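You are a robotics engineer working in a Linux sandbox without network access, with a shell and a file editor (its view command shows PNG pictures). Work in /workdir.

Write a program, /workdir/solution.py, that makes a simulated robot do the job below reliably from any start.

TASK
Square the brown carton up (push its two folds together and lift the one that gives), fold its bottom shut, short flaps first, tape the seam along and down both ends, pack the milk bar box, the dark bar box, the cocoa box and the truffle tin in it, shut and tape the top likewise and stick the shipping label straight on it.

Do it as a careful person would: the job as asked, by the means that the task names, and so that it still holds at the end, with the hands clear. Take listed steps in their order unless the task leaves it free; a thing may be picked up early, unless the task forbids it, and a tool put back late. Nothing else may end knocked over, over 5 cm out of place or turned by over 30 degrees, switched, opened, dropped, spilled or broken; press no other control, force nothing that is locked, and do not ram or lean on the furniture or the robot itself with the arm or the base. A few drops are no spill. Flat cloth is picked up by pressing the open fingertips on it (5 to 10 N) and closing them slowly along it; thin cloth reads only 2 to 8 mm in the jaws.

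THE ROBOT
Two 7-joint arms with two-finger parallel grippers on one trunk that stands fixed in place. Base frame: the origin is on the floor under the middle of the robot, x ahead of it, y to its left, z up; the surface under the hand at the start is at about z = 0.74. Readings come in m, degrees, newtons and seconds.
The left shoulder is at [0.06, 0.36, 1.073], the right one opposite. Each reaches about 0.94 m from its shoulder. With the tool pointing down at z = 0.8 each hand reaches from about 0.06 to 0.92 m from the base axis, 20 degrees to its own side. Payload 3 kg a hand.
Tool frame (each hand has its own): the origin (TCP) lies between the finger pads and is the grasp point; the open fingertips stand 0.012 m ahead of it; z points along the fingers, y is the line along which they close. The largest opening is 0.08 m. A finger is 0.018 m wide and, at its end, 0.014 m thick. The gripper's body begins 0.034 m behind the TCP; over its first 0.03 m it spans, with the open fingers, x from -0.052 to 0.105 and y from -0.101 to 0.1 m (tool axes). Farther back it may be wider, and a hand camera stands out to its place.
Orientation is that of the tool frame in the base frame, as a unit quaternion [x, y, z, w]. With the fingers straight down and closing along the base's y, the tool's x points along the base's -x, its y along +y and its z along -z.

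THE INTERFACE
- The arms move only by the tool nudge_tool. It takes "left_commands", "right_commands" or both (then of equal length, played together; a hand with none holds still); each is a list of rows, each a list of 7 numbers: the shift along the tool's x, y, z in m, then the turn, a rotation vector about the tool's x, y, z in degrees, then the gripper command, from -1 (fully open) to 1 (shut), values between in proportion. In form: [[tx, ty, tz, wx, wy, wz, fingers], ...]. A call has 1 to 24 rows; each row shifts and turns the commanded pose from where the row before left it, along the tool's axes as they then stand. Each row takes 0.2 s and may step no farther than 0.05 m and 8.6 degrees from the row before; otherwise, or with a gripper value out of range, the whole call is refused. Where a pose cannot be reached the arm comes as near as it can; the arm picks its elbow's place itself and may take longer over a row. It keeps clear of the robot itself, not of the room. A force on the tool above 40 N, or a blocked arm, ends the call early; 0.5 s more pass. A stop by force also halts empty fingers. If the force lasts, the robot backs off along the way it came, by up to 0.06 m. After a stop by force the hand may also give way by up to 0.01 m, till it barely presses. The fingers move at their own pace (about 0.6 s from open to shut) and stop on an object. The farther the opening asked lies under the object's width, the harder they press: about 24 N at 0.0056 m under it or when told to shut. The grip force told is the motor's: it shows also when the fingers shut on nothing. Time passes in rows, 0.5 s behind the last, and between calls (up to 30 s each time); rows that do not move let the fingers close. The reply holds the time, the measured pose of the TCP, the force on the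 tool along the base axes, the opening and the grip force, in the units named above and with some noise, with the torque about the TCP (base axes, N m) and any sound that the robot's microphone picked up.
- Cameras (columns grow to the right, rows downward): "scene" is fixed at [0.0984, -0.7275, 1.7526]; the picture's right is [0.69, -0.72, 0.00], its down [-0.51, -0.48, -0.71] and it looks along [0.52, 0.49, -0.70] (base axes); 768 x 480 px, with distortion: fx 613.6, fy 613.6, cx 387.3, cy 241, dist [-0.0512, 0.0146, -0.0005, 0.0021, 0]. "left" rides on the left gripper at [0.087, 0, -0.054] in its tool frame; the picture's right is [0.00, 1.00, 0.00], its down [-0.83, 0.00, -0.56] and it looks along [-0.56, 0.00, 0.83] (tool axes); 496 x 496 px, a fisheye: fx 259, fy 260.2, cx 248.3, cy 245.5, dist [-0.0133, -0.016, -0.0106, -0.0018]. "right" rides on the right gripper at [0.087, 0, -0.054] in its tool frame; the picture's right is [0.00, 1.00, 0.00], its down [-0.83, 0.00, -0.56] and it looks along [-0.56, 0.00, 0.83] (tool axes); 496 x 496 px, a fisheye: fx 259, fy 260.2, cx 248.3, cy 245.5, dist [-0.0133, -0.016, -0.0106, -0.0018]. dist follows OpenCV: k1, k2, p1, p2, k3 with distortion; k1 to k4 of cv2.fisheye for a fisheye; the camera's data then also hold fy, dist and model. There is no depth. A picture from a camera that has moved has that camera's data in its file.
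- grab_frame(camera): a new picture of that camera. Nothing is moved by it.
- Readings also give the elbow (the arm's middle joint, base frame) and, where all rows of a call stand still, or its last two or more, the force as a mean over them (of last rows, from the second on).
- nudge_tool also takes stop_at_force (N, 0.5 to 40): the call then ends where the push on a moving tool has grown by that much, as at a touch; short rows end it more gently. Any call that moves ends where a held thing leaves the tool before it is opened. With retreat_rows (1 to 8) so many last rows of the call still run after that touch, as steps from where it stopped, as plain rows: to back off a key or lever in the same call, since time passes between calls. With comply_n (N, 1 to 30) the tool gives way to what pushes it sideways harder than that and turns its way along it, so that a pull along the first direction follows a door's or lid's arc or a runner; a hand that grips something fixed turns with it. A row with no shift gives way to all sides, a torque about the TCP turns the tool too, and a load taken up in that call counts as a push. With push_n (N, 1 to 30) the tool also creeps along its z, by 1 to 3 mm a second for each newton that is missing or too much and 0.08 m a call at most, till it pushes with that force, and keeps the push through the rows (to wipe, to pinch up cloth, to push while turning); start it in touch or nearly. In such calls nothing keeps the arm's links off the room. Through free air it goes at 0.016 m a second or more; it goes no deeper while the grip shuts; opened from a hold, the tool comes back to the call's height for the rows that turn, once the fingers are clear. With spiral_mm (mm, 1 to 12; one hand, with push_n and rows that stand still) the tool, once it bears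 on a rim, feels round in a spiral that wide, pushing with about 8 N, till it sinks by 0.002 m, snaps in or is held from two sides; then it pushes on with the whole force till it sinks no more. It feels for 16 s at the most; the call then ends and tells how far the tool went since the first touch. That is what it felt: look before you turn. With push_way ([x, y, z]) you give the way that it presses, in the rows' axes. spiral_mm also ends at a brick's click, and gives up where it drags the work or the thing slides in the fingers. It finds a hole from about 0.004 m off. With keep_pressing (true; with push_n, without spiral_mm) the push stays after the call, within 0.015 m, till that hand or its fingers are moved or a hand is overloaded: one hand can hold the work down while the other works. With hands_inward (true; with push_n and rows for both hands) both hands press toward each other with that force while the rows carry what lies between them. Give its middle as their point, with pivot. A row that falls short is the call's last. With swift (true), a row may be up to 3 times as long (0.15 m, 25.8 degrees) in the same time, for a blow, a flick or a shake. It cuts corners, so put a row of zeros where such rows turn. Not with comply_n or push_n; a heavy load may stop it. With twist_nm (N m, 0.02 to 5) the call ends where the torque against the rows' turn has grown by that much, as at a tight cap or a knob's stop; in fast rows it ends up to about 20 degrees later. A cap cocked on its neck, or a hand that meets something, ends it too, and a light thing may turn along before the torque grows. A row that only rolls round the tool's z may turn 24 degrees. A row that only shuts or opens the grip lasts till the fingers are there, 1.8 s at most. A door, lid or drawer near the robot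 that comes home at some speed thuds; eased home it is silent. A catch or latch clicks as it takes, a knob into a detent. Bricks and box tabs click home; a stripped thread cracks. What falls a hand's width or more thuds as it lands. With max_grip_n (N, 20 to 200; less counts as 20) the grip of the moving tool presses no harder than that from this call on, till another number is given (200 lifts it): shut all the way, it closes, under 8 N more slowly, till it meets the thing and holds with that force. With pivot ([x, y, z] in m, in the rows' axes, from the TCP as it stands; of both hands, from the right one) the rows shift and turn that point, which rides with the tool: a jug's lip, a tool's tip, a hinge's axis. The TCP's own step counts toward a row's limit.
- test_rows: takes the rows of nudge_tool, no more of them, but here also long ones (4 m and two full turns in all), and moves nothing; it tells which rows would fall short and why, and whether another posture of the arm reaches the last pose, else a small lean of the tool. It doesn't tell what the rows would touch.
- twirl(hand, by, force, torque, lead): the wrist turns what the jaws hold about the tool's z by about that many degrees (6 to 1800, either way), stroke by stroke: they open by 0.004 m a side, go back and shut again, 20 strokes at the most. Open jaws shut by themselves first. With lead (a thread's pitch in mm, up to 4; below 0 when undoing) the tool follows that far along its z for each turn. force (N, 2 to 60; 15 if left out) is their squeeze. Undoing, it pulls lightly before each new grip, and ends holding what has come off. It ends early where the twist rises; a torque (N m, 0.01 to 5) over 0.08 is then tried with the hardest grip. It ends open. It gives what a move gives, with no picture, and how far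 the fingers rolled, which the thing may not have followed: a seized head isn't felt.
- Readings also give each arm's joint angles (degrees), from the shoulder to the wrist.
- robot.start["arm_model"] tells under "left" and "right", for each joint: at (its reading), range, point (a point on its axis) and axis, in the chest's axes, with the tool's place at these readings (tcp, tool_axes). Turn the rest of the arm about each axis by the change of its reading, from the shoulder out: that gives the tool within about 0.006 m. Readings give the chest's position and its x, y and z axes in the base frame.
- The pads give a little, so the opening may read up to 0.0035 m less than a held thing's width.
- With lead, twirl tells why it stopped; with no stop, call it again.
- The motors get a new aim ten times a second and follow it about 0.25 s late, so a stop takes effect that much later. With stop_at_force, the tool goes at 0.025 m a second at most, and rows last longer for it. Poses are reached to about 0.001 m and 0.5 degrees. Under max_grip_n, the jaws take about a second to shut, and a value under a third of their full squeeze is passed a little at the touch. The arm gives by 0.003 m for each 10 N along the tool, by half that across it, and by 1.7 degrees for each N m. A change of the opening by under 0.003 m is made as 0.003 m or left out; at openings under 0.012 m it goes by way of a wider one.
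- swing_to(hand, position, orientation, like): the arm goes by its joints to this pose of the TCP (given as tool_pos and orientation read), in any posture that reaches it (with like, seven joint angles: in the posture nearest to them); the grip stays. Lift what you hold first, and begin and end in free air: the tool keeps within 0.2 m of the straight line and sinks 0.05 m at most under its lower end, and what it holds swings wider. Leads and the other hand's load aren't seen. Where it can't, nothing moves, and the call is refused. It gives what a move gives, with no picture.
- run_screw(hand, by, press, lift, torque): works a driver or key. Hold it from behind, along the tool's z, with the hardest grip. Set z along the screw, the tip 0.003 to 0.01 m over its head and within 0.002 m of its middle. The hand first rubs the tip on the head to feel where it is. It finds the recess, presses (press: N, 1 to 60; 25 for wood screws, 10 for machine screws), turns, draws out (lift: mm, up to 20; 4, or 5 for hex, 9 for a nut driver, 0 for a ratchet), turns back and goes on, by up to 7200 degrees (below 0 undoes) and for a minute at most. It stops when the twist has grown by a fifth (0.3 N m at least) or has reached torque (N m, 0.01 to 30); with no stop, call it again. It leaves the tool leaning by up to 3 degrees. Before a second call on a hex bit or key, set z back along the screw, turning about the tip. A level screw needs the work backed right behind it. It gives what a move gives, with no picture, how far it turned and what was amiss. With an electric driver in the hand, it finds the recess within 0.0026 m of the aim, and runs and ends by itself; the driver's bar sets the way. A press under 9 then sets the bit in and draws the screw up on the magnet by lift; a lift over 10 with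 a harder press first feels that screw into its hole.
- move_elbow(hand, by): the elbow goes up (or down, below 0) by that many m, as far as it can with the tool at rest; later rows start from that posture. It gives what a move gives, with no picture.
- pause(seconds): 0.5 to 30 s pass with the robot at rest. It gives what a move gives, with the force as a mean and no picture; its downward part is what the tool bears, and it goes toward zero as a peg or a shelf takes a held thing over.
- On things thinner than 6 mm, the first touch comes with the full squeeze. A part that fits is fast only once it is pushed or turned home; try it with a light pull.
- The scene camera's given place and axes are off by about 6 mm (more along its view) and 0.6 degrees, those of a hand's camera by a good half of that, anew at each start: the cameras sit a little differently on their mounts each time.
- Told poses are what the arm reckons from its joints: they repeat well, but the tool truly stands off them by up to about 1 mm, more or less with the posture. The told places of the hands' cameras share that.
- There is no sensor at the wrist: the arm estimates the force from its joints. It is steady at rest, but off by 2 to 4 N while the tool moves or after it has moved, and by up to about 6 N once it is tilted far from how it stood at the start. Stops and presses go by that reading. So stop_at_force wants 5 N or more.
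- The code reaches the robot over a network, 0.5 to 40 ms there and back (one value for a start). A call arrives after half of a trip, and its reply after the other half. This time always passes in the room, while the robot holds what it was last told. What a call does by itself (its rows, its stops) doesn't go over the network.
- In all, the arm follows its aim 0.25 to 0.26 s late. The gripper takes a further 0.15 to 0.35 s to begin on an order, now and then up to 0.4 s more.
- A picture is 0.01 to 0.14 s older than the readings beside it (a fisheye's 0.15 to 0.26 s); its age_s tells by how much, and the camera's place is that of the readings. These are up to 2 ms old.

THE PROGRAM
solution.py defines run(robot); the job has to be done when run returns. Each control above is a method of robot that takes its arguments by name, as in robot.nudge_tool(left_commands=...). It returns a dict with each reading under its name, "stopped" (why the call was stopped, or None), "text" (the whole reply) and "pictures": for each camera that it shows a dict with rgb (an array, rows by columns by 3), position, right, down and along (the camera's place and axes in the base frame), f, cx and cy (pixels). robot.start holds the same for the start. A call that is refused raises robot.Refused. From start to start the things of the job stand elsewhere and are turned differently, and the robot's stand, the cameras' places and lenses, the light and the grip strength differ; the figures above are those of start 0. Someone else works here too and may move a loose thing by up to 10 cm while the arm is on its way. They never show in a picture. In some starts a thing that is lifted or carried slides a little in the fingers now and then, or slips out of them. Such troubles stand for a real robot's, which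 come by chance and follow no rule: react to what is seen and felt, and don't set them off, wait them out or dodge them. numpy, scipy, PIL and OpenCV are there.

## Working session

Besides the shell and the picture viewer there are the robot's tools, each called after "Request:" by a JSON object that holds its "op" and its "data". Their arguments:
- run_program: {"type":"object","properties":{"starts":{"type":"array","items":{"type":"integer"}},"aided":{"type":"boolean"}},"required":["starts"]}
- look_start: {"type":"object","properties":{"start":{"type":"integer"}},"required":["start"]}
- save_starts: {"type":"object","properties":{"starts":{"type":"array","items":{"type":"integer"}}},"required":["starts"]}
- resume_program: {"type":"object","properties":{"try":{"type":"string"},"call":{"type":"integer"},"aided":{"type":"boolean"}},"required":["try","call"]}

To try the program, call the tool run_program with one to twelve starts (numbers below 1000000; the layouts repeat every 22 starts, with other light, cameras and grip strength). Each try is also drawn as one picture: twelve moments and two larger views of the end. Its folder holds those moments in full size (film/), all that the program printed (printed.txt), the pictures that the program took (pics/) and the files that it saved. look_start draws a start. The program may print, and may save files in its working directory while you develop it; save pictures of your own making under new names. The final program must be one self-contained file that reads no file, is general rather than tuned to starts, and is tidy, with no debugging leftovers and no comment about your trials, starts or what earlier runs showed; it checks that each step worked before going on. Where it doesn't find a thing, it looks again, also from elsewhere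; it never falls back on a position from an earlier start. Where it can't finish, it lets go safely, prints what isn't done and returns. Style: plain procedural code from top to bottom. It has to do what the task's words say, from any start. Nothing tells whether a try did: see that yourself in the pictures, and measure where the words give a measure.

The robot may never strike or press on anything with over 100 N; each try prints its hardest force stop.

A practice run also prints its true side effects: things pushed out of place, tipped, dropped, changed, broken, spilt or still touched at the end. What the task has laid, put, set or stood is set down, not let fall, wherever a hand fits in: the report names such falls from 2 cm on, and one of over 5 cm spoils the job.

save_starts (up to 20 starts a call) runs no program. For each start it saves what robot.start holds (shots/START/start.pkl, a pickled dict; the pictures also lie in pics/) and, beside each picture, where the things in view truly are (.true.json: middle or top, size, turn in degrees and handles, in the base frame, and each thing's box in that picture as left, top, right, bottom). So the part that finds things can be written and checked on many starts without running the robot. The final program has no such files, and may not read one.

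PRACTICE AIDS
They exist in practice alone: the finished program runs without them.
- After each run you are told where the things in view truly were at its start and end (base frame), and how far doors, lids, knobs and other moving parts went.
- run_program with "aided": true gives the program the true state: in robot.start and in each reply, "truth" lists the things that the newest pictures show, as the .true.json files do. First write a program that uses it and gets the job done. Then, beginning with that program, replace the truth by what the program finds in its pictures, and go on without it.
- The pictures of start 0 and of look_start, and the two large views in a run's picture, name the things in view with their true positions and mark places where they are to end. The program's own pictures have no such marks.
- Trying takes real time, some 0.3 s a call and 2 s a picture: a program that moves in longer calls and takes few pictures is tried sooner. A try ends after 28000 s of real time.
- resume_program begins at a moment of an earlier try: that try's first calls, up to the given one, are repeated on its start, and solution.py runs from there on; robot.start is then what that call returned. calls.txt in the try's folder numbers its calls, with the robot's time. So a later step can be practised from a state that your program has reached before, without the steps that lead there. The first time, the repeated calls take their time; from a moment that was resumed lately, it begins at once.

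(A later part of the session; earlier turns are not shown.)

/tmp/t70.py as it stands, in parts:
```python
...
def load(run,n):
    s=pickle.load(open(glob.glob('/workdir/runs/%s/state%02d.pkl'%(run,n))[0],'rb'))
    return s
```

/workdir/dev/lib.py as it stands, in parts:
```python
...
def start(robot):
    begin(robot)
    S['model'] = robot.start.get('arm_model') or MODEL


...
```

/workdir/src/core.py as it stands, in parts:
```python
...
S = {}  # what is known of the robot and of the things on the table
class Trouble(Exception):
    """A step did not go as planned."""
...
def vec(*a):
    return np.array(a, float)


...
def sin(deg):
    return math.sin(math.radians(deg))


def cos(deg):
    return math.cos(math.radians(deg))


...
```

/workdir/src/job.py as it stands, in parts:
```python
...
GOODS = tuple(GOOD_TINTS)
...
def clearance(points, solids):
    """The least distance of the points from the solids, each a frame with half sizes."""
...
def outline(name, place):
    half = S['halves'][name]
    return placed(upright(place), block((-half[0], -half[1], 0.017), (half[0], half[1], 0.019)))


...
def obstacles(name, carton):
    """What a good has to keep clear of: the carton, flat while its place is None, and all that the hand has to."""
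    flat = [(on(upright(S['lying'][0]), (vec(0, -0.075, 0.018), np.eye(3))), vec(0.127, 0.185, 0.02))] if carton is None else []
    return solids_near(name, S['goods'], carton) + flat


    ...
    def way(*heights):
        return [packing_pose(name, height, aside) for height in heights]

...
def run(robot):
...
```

View /workdir/pics/m.png

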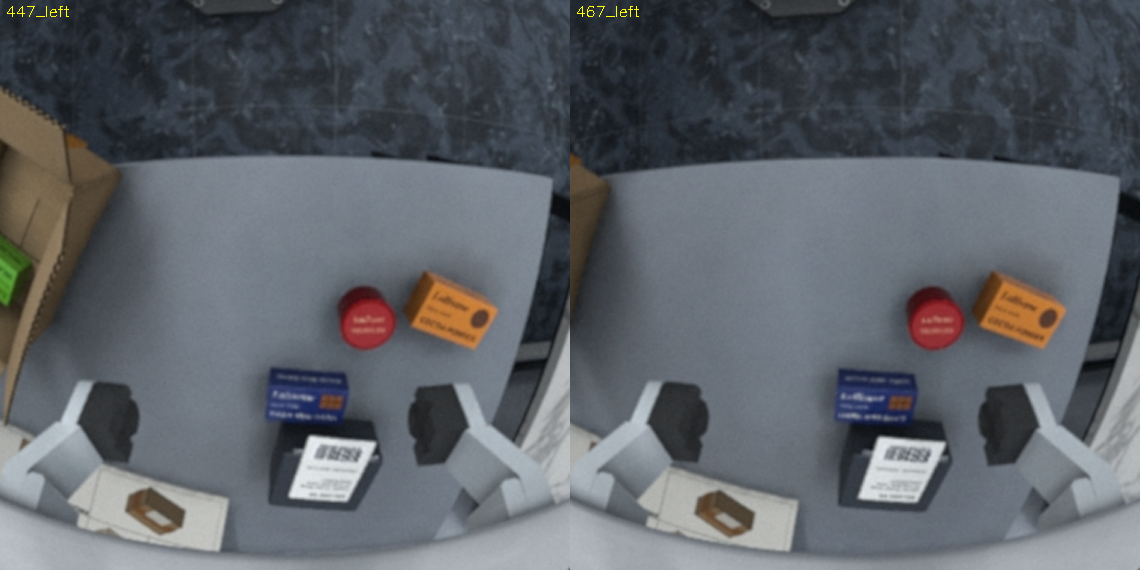

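```bash
cd /workdir; nproc; ls shots | tr '\n' ' '; cat src/dry.py | head -50; grep -h "MOVED" runs/09[0-9]_*/log.txt runs/10*_*/log.txt | grep -v brown | wc -l; python3 - <<'EOF'
import pickle,glob,json
s=pickle.load(open('/workdir/runs/109_start97/state10.pkl','rb'))[1]['S']
print({k:s[k] for k in ('goods','label','edges','halves','lying','box','ceiling')})
print(sorted({int(f.split('start')[1].split('/')[0])%22 for f in glob.glob('/workdir/runs/*/state01.pkl') if int(f.split('/')[3][:3])>=90}))
EOF
```

```text
2
0 1 10 11 12 13 14 15 16 17 18 19 2 3 4 5 6 7 8 9 """kinematic dry run of solution.py"""
import sys,pickle,os,numpy as np,runpy,time
sys.path.insert(0,'/workdir/dev')
import kin,lay
from scipy.spatial.transform import Rotation as Rot
os.makedirs('/tmp/dry',exist_ok=True); os.chdir('/tmp/dry')
G={}; exec(compile(open('/workdir/solution.py').read(),'solution.py','exec'),G)
s=int(sys.argv[1]); st=pickle.load(open('/workdir/shots/%d/start.pkl'%s,'rb')); T=lay.truth(s)
T.setdefault('red tape gun',dict(name='red tape gun',centre=[0.78,-0.6,0.769],yaw=0))
T.setdefault('brown carton',dict(name='brown carton',centre=[0.72,-0.2,0.769],yaw=-90))
class R:
    class Refused(Exception): pass
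    def __init__(s):
        s.q={h:np.array(st[h+'_joint angles']) for h in('left','right')}; s.p={h:(np.array(st[h+'_tool_pos']),Rot.from_quat(st[h+'_orientation']).as_matrix()) for h in s.q}
        s.g={h:0.08 for h in s.q}; s.t=0; s.start=dict(s.rep(),**{k:st[k] for k in('arm_model','chest position')},truth=list(T.values())); s.n=0
    def rep(s,text='heard: rip snap'):
        r=dict(stopped=None,text='heard: rip',time_s=s.t)
        for h in s.q: r.update({h+'_tool_pos':s.p[h][0].tolist(),h+'_orientation':Rot.from_matrix(s.p[h][1]).as_quat().tolist(),h+'_force':[0,0,0],h+'_wrist_torque':[0,0,0],h+'_finger_gap':s.g[h],h+'_finger_force':0,h+'_joint angles':s.q[h].tolist()})
        return r
    def nudge_tool(s,**k):
        for h in s.q:
            for r in k.get(h+'_commands',[]):
                assert np.linalg.norm(r[:3])<=0.05 and np.linalg.norm(r[3:6])<=8.6
                p,Q=s.p[h]; s.p[h]=(p+Q@r[:3],Q@Rot.from_rotvec(np.radians(r[3:6])).as_matrix()); s.t+=0.2
                q,e=kin.ik(h,*s.p[h],s.q[h],it=30,margin=1); 
                if e>0.002: 
                    f=sys._getframe(1); n=[]
                    while f and len(n)<6: n.append('%s:%d'%(f.f_code.co_name,f.f_lineno)); f=f.f_back
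                    n=[x for x in n if x.split(':')[0] not in('call','go','go_one','go_both')][:2]
                    if (h,n)!=getattr(s,'lastw',0): print('   !! short',h,'%.3f'%e,n,np.round(s.p[h][0],3),np.round(q).astype(int).tolist())
                    s.lastw=(h,n)
                s.q[h]=q; g=(1-r[6])*0.04
                if g==0 and getattr(s,'shut',{}).get(h): g=s.g[h]
                s.shut=dict(getattr(s,'shut',{}),**{h:r[6]==1})
                if g==0:
                    names=[];f=sys._getframe(1)
                    while f: names.append(f.f_code.co_name); loc=f.f_locals if f.f_code.co_name=='take_good' else None; g=G['width'](loc['name']) if loc else g; f=f.f_back
                    g=g or (0.022 if 'take_gun' in names else 0.0032)
                s.g[h]=g
        return dict(s.rep(),stopped='as was asked') if k.get('stop_at_force')==6 else s.rep()
    def swing_to(s,hand,position,orientation,like): s.q[hand]=np.array(like); return s.rep()
    def pause(s,seconds): return s.rep()
    def grab_frame(s,camera): return dict(stopped=None,text='',pictures={camera:None})
def fl(v,p,a):
    if p is None:
        t=T['brown carton']; return np.array([*t['centre'][:2],t['yaw']+90]),2
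    return None if G['S']['ceiling']==0.26 else (p,a)
tp=lambda n,d=0:np.array([*T[n]['centre'][:2],T[n]['yaw']+d])
G.update(find_lying=fl,find_box=lambda v,g:g,picture=lambda h:None,calibrate=lambda *a:None,gun_sits=lambda v:True,fit=lambda v,t,s,p,k:(p,1),share_inside=lambda *a:1,find_stuck_label=lambda v,g:g,gun_off=lambda:0,held_off=lambda n:0,
  find_fallen=lambda v,n:G['S']['goods'][n],find_good=lambda v,n,g=None: tp(n) if g is None else g, find_gun=lambda v,g=None: (tp('red tape gun'),0) if g is None else g,bare_stretches=lambda v,f:set(range(15)) if G['S']['phase']==7 else set(),hang_off=lambda:0, find_label=lambda v,g=None:tp('shipping label',90))
206
{'goods': {'dark bar box': array([ 0.85374657,  0.1464789 , 83.7779707 ]), 'cocoa box': array([ 0.74386944,  0.30218594, 68.24604179]), 'truffle tin': array([0.7494407 , 0.20587911, 0.        ])}, 'label': array([  0.92431947,   0.17463186, -10.75475421]), 'edges': (np.float64(0.5926415094339623), np.float64(0.42600000000000005)), 'halves': {'milk bar box': array([0.045, 0.026, 0.018]), 'dark bar box': array([0.045, 0.026, 0.018]), 'cocoa box': array([0.045, 0.026, 0.018]), 'truffle tin': array([0.0285, 0.0285, 0.0185])}, 'lying': None, 'box': {'place': array([  0.64258903,  -0.17096003, -37.11559266]), 'a': np.float64(92.61557838294537), 'floored': True, 'flaps': array([-44.96113214, -42.02126165, -29.01716748, -38.67084981])}, 'ceiling': 0.2}
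[0, 1, 2, 3, 4, 5, 6, 7, 8, 9, 10, 11, 12, 13, 14, 15, 16, 17, 18, 19, 20]
```

```bash
cd /workdir; cat > dev/mc.py <<'EOF'
"""mc.py seed n : planner Monte Carlo with one good displaced"""
import sys,pickle,glob,copy,time,os,subprocess,numpy as np
seed,n=int(sys.argv[1]),int(sys.argv[2])
subprocess.run(['python3','/workdir/src/final.py','/tmp/mc_%d.py'%seed],stdout=subprocess.DEVNULL)
G={}; exec(compile(open('/tmp/mc_%d.py'%seed).read(),'sol','exec'),G)
globals().update({k:G[k] for k in ('S','GOODS','vec','Trouble','outline','clearance','solids_near','obstacles')})
m=pickle.load(open('/workdir/shots/11/start.pkl','rb'))['arm_model']
model={h:{k:np.array(v) for k,v in m[h].items()} for h in ('left','right')}
L={}
for f in sorted(glob.glob('/workdir/runs/*/state01.pkl')):
    if int(f.split('/')[3][:3])>=90:
        s=pickle.load(open(f,'rb'))[1]['S']
        if all(v is not None for v in s['goods'].values()) and s['lying'][0] is not None: L[int(f.split('start')[1].split('/')[0])%22]=s
acts=[]; P={}
def perturb():
    rng=P['rng']; name=P['name']
    solids=[s for s in obstacles(name,None if S['lying'] else S['box']['place'])]
    solids=[(f,h) for f,h in solids if not (h[0]==0.06 and h[2]==0.008)]
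    solids=[((f[0],f[1]),h-vec(0.012,0.012,0)) if h[0]==0.06 else (f,h) for f,h in solids]
    for _ in range(100):
        a=rng.uniform(0,2*np.pi); p=S['goods'][name]+vec(*(rng.uniform(0.05,0.1)*vec(np.cos(a),np.sin(a))),rng.uniform(-12,12)*('tin' not in name))
        o=outline(name,p)
        if clearance(o,solids)>0.002 and o[:,0].min()>S['edges'][0] and o[:,1].max()<S['edges'][1] and p[0]<P['far']: S['goods'][name]=p; break
    P['done']=True; acts.append('P(%s %s)'%(name[:4],np.round(S['goods'][name],3)))
def take_good(name,grasp):
    if name==P['name'] and not P['done']: perturb(); return False
    acts.append('take '+name[:4]); S['astray'].add(name); return True
def stow(name): P['in'].add(name); acts.append('stow')
def slide_carton(place): S['box']['place']=place; acts.append('carton')
def go_one(hand,*way,**o):
    if o.get('touch'): S['at']={'left':way[-1]}; return False
    if o.get('step')==0.008:
        f=sys._getframe(1).f_locals; S['goods'][f['name']]=f['way'][-1]; acts.append('slide '+f['name'][:4])
    return True
def look_at_goods(*names):
    for k in names:
        if k not in P['in']: S['astray'].discard(k)
nop=lambda *a,**k:None
G.update(take_good=take_good,stow=stow,slide_carton=slide_carton,go_one=go_one,look_at_goods=look_at_goods,travel=nop,set_down=nop,look_at_carton=nop,gun_lies_at=lambda *a:True,gun_parking=nop,lies_inside=lambda k:k in P['in'])
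bad=0
for i in ([int(a) for a in sys.argv[3:]] or range(n)):
    rng=np.random.default_rng([seed,i]); k=rng.choice(sorted(L)); S.clear(); S.update(copy.deepcopy(L[k]),model=model,astray=set())
    S.setdefault('halves',{g:G['half_size'](g) for g in GOODS})
    P.update(rng=rng,name=GOODS[rng.integers(4)],done=False,far=0.93); P['in']=set(); acts.clear(); t=time.process_time()
    try:
        G['make_room']()
        low=[g for g in GOODS if outline(g,S['goods'][g])[:,1].min()<-0.005]
        if low: raise Trouble('left in the way %s'%low)
        S['lying']=None; S['box'].update(place=G['PACK_PLACE']+vec(0.003,-0.008,-2),floored=True); S['ceiling']=0.2
        for g in GOODS: G['pack'](g)
        if len(sys.argv)>3 or any('slide' in a for a in acts): print('ok',i,'layout',k,'%.0fs'%(time.process_time()-t),[a for a in acts if a[0] in 'Pc' or 'slide' in a],flush=True)
    except Trouble as e:
        bad+=1; print('BAD',i,'layout',k,'%.0fs'%(time.process_time()-t),e,[a for a in acts if a[0] in 'Pc' or 'slide' in a],'label',np.round(S['label'],2),flush=True)
print('bad',bad,'of',n)
EOF
export OMP_NUM_THREADS=1 OPENBLAS_NUM_THREADS=1; (timeout 560 python3 dev/mc.py 1 150 > /tmp/mc1.txt 2>&1 &) ; timeout 560 python3 dev/mc.py 2 150 > /tmp/mc2.txt 2>&1; sleep 5; cut -c1-220 /tmp/mc1.txt /tmp/mc2.txt
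```

```text
Traceback (most recent call last):
  File "/workdir/dev/mc.py", line 13, in <module>
    if all(v is not None for v in s['goods'].values()) and s['lying'][0] is not None: L[int(f.split('start')[1].split('/')[0])%22]=s
                                  ~^^^^^^^^^
KeyError: 'goods'
Traceback (most recent call last):
  File "/workdir/dev/mc.py", line 13, in <module>
    if all(v is not None for v in s['goods'].values()) and s['lying'][0] is not None: L[int(f.split('start')[1].split('/')[0])%22]=s
                                  ~^^^^^^^^^
KeyError: 'goods'
```

```bash
cd /workdir; sed -i "s/if all(v is not None for v in s\['goods'\].values())/if 'goods' in s and s.get('label') is not None and all(v is not None for v in s['goods'].values())/" dev/mc.py
export OMP_NUM_THREADS=1 OPENBLAS_NUM_THREADS=1; (timeout 560 python3 dev/mc.py 1 150 > /tmp/mc1.txt 2>&1 &) ; timeout 560 python3 dev/mc.py 2 150 > /tmp/mc2.txt 2>&1; sleep 5; cut -c1-220 /tmp/mc1.txt /tmp/mc2.txt
```

```text
ok 2 layout 13 2s ['slide dark', 'P(dark [7.6300e-01 1.4000e-02 9.2746e+01])']
BAD 5 layout 17 3s left in the way ['dark bar box'] ['P(dark [ 8.1400e-01 -1.5000e-02  9.2152e+01])'] label [ 0.88  0.06 -1.89]
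ok 9 layout 5 2s ['slide dark', 'P(coco [  0.68    0.181 118.028])']
ok 13 layout 5 2s ['slide dark', 'P(truf [0.649 0.14  0.   ])']
ok 15 layout 5 2s ['slide dark', 'P(truf [0.625 0.085 0.   ])']
ok 23 layout 0 3s ['slide dark', 'P(truf [0.58  0.046 0.   ])']
ok 24 layout 0 2s ['slide dark', 'P(dark [0.617 0.048 3.239])']
ok 31 layout 14 3s ['slide dark', 'P(dark [6.9000e-01 2.2000e-02 9.1317e+01])']
ok 32 layout 13 2s ['P(milk [ 5.9700e-01 -2.7000e-02  6.2923e+01])', 'slide dark']
ok 40 layout 13 2s ['slide dark', 'P(coco [  0.735   0.301 120.392])']
ok 42 layout 14 3s ['slide dark', 'P(truf [0.767 0.141 0.   ])']
ok 52 layout 14 3s ['P(coco [ 0.87   0.192 54.608])', 'slide dark']
BAD 53 layout 18 9s the milk bar box lies where it cannot be taken ['P(milk [ 0.836  0.139 23.118])', 'carton'] label [ 0.9   0.05 -9.68]
ok 57 layout 5 2s ['slide dark', 'P(milk [7.1500e-01 5.5000e-02 6.1526e+01])']
ok 58 layout 0 2s ['slide dark', 'P(truf [0.58  0.209 0.   ])']
ok 60 layout 5 2s ['slide dark', 'P(dark [7.82000e-01 2.10000e-02 1.75084e+02])']
ok 63 layout 14 3s ['slide dark', 'P(truf [0.758 0.137 0.   ])']
BAD 68 layout 17 5s left in the way ['dark bar box'] ['P(dark [8.2100e-01 4.0000e-02 9.5363e+01])'] label [ 0.88  0.06 -1.89]
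ok 69 layout 5 2s ['slide dark', 'P(milk [ 0.667  0.104 65.35 ])']
ok 71 layout 0 2s ['slide dark', 'P(dark [ 0.624  0.038 -2.609])']
ok 72 layout 18 1s ['P(dark [ 0.662  0.096 50.439])', 'slide dark']
ok 74 layout 14 3s ['slide dark', 'P(truf [0.606 0.188 0.   ])']
ok 76 layout 14 3s ['slide dark', 'P(truf [0.721 0.085 0.   ])']
ok 78 layout 3 2s ['P(coco [ 0.774  0.128 72.36 ])', 'slide coco']
ok 79 layout 5 2s ['slide dark', 'P(coco [  0.681   0.197 117.904])']
ok 91 layout 13 2s ['slide dark', 'P(truf [0.615 0.221 0.   ])']
ok 93 layout 0 1s ['P(milk [ 0.659  0.148 78.452])', 'slide dark']
ok 96 layout 0 2s ['P(milk [ 0.766  0.164 91.045])', 'slide dark']
ok 106 layout 13 3s ['P(milk [ 5.880e-01 -2.500e-02  7.344e+01])', 'slide dark']
ok 111 layout 13 2s ['slide dark', 'P(truf [0.694 0.123 0.   ])']
ok 117 layout 13 2s ['slide dark', 'P(coco [  0.824   0.182 131.328])']
ok 118 layout 13 2s ['slide dark', 'P(coco [  0.763   0.193 125.535])']
ok 128 layout 14 3s ['slide dark', 'P(dark [ 7.1700e-01 -3.8000e-02  9.8096e+01])']
BAD 130 layout 10 134s the truffle tin lies where it cannot be taken ['P(truf [0.889 0.043 0.   ])', 'carton'] label [ 0.85 -0.04 -8.6 ]
ok 135 layout 17 3s ['P(dark [7.6400e-01 7.4000e-02 9.1585e+01])', 'slide dark']
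ok 139 layout 0 1s ['P(milk [ 0.774  0.182 78.586])', 'slide dark']
ok 140 layout 0 2s ['slide dark', 'P(coco [  0.651   0.299 -13.114])']
ok 145 layout 13 2s ['slide dark', 'P(dark [6.98000e-01 1.30000e-02 1.09632e+02])']
ok 146 layout 5 2s ['slide dark', 'P(milk [ 0.669  0.121 66.394])']
ok 148 layout 0 1s ['P(milk [ 0.673  0.09  76.533])', 'slide dark']
bad 4 of 150
ok 0 layout 17 4s ['P(dark [7.93000e-01 6.60000e-02 1.01969e+02])', 'carton', 'slide dark', 'carton']
BAD 2 layout 10 170s the truffle tin lies where it cannot be taken ['P(truf [0.908 0.036 0.   ])', 'carton'] label [ 0.85 -0.04 -8.6 ]
ok 7 layout 13 2s ['P(milk [ 0.656  0.07  61.43 ])', 'slide dark']
ok 16 layout 0 3s ['slide dark', 'P(dark [ 0.741  0.024 17.364])', 'slide dark']
ok 23 layout 14 5s ['slide dark', 'P(dark [ 7.54000e-01 -2.10000e-02  1.03216e+02])', 'slide dark']
ok 27 layout 14 3s ['slide dark', 'P(truf [0.591 0.114 0.   ])']
ok 28 layout 5 2s ['slide dark', 'P(dark [ 6.72000e-01 -7.50000e-02  1.66425e+02])', 'slide dark']
ok 30 layout 5 2s ['slide dark', 'P(coco [  0.752   0.244 108.414])']
ok 33 layout 0 2s ['slide dark', 'P(dark [0.608 0.053 5.158])', 'slide dark']
ok 39 layout 13 2s ['slide dark', 'P(truf [0.704 0.098 0.   ])']
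ok 49 layout 14 3s ['slide dark', 'P(dark [ 0.742  0.104 93.097])']
ok 61 layout 0 2s ['slide dark', 'P(dark [ 0.62   0.059 12.232])', 'slide dark']
ok 66 layout 14 4s ['P(coco [ 0.786  0.134 42.132])', 'slide dark']
ok 68 layout 13 4s ['P(milk [6.9900e-01 7.0000e-02 7.6697e+01])', 'slide milk', 'slide dark']
ok 77 layout 19 1s ['P(milk [6.54000e-01 2.10000e-02 1.00625e+02])', 'slide milk']
ok 78 layout 5 3s ['slide dark', 'P(milk [6.4100e-01 2.0000e-03 7.1134e+01])']
ok 80 layout 13 2s ['P(milk [6.1200e-01 2.5000e-02 6.7476e+01])', 'slide dark']
BAD 81 layout 7 7s the cocoa box lies where it cannot be taken ['P(coco [8.20000e-01 8.50000e-02 1.02226e+02])', 'carton'] label [0.89 0.07 5.99]
ok 89 layout 0 2s ['slide dark', 'P(coco [ 0.781  0.333 -5.749])']
ok 95 layout 17 2s ['P(dark [7.5700e-01 5.5000e-02 9.8168e+01])', 'slide dark']
ok 97 layout 14 3s ['P(milk [6.7400e-01 2.8000e-02 8.7518e+01])', 'slide dark']
ok 100 layout 0 2s ['slide dark', 'P(coco [ 0.724  0.344 -3.295])']
ok 101 layout 13 1s ['slide dark', 'P(coco [  0.705   0.309 126.383])']
ok 102 layout 5 1s ['slide dark', 'P(truf [0.639 0.117 0.   ])']
ok 104 layout 14 2s ['P(milk [ 6.0300e-01 -7.3000e-02  8.9494e+01])', 'slide dark']
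BAD 117 layout 2 4s the cocoa box lies where it cannot be taken ['P(coco [  0.848   0.191 127.95 ])', 'carton'] label [ 0.91  0.2  15.55]
ok 119 layout 14 2s ['P(milk [ 6.0900e-01 -8.4000e-02  8.6163e+01])', 'slide dark']
ok 122 layout 5 2s ['slide dark', 'P(milk [6.8900e-01 3.8000e-02 5.3872e+01])']
BAD 127 layout 12 17s the cocoa box lies where it cannot be taken ['P(coco [  0.913   0.2   142.537])', 'carton'] label [ 0.88  0.1  -0.01]
ok 132 layout 0 2s ['slide dark', 'P(dark [ 0.748  0.05  -1.632])', 'slide dark']
ok 134 layout 0 2s ['slide dark', 'P(coco [ 0.794  0.237 -4.355])']
ok 136 layout 2 1s ['P(coco [8.20000e-01 1.01000e-01 1.35451e+02])', 'carton', 'slide coco', 'carton']
ok 138 layout 15 1s ['P(dark [6.8000e-01 1.8000e-02 9.3639e+01])', 'carton', 'slide dark', 'carton']
ok 141 layout 14 2s ['slide dark', 'P(truf [0.701 0.083 0.   ])']
ok 146 layout 0 2s ['slide dark', 'P(truf [0.633 0.097 0.   ])']
bad 4 of 150
```

```bash
cd /workdir && ls && wc -l src/*.py solution.py
```

```text
dev
pics
runs
shots
solution.py
src
start0
tools_show.py
   257 src/core.py
    45 src/devlog.py
    43 src/devrun.py
    48 src/devvision.py
    55 src/dry.py
    17 src/final.py
  1268 src/job.py
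    14 src/mk.py
    67 src/truthfind.py
   444 src/vision.py
    27 src/x1.py
    11 src/x10.py
    17 src/x11.py
    23 src/x12.py
    33 src/x2.py
    11 src/x3.py
    21 src/x4.py
    24 src/x5.py
     9 src/x6.py
    34 src/x7.py
    55 src/x8.py
     4 src/x9.py
  2109 solution.py
  4636 total
```

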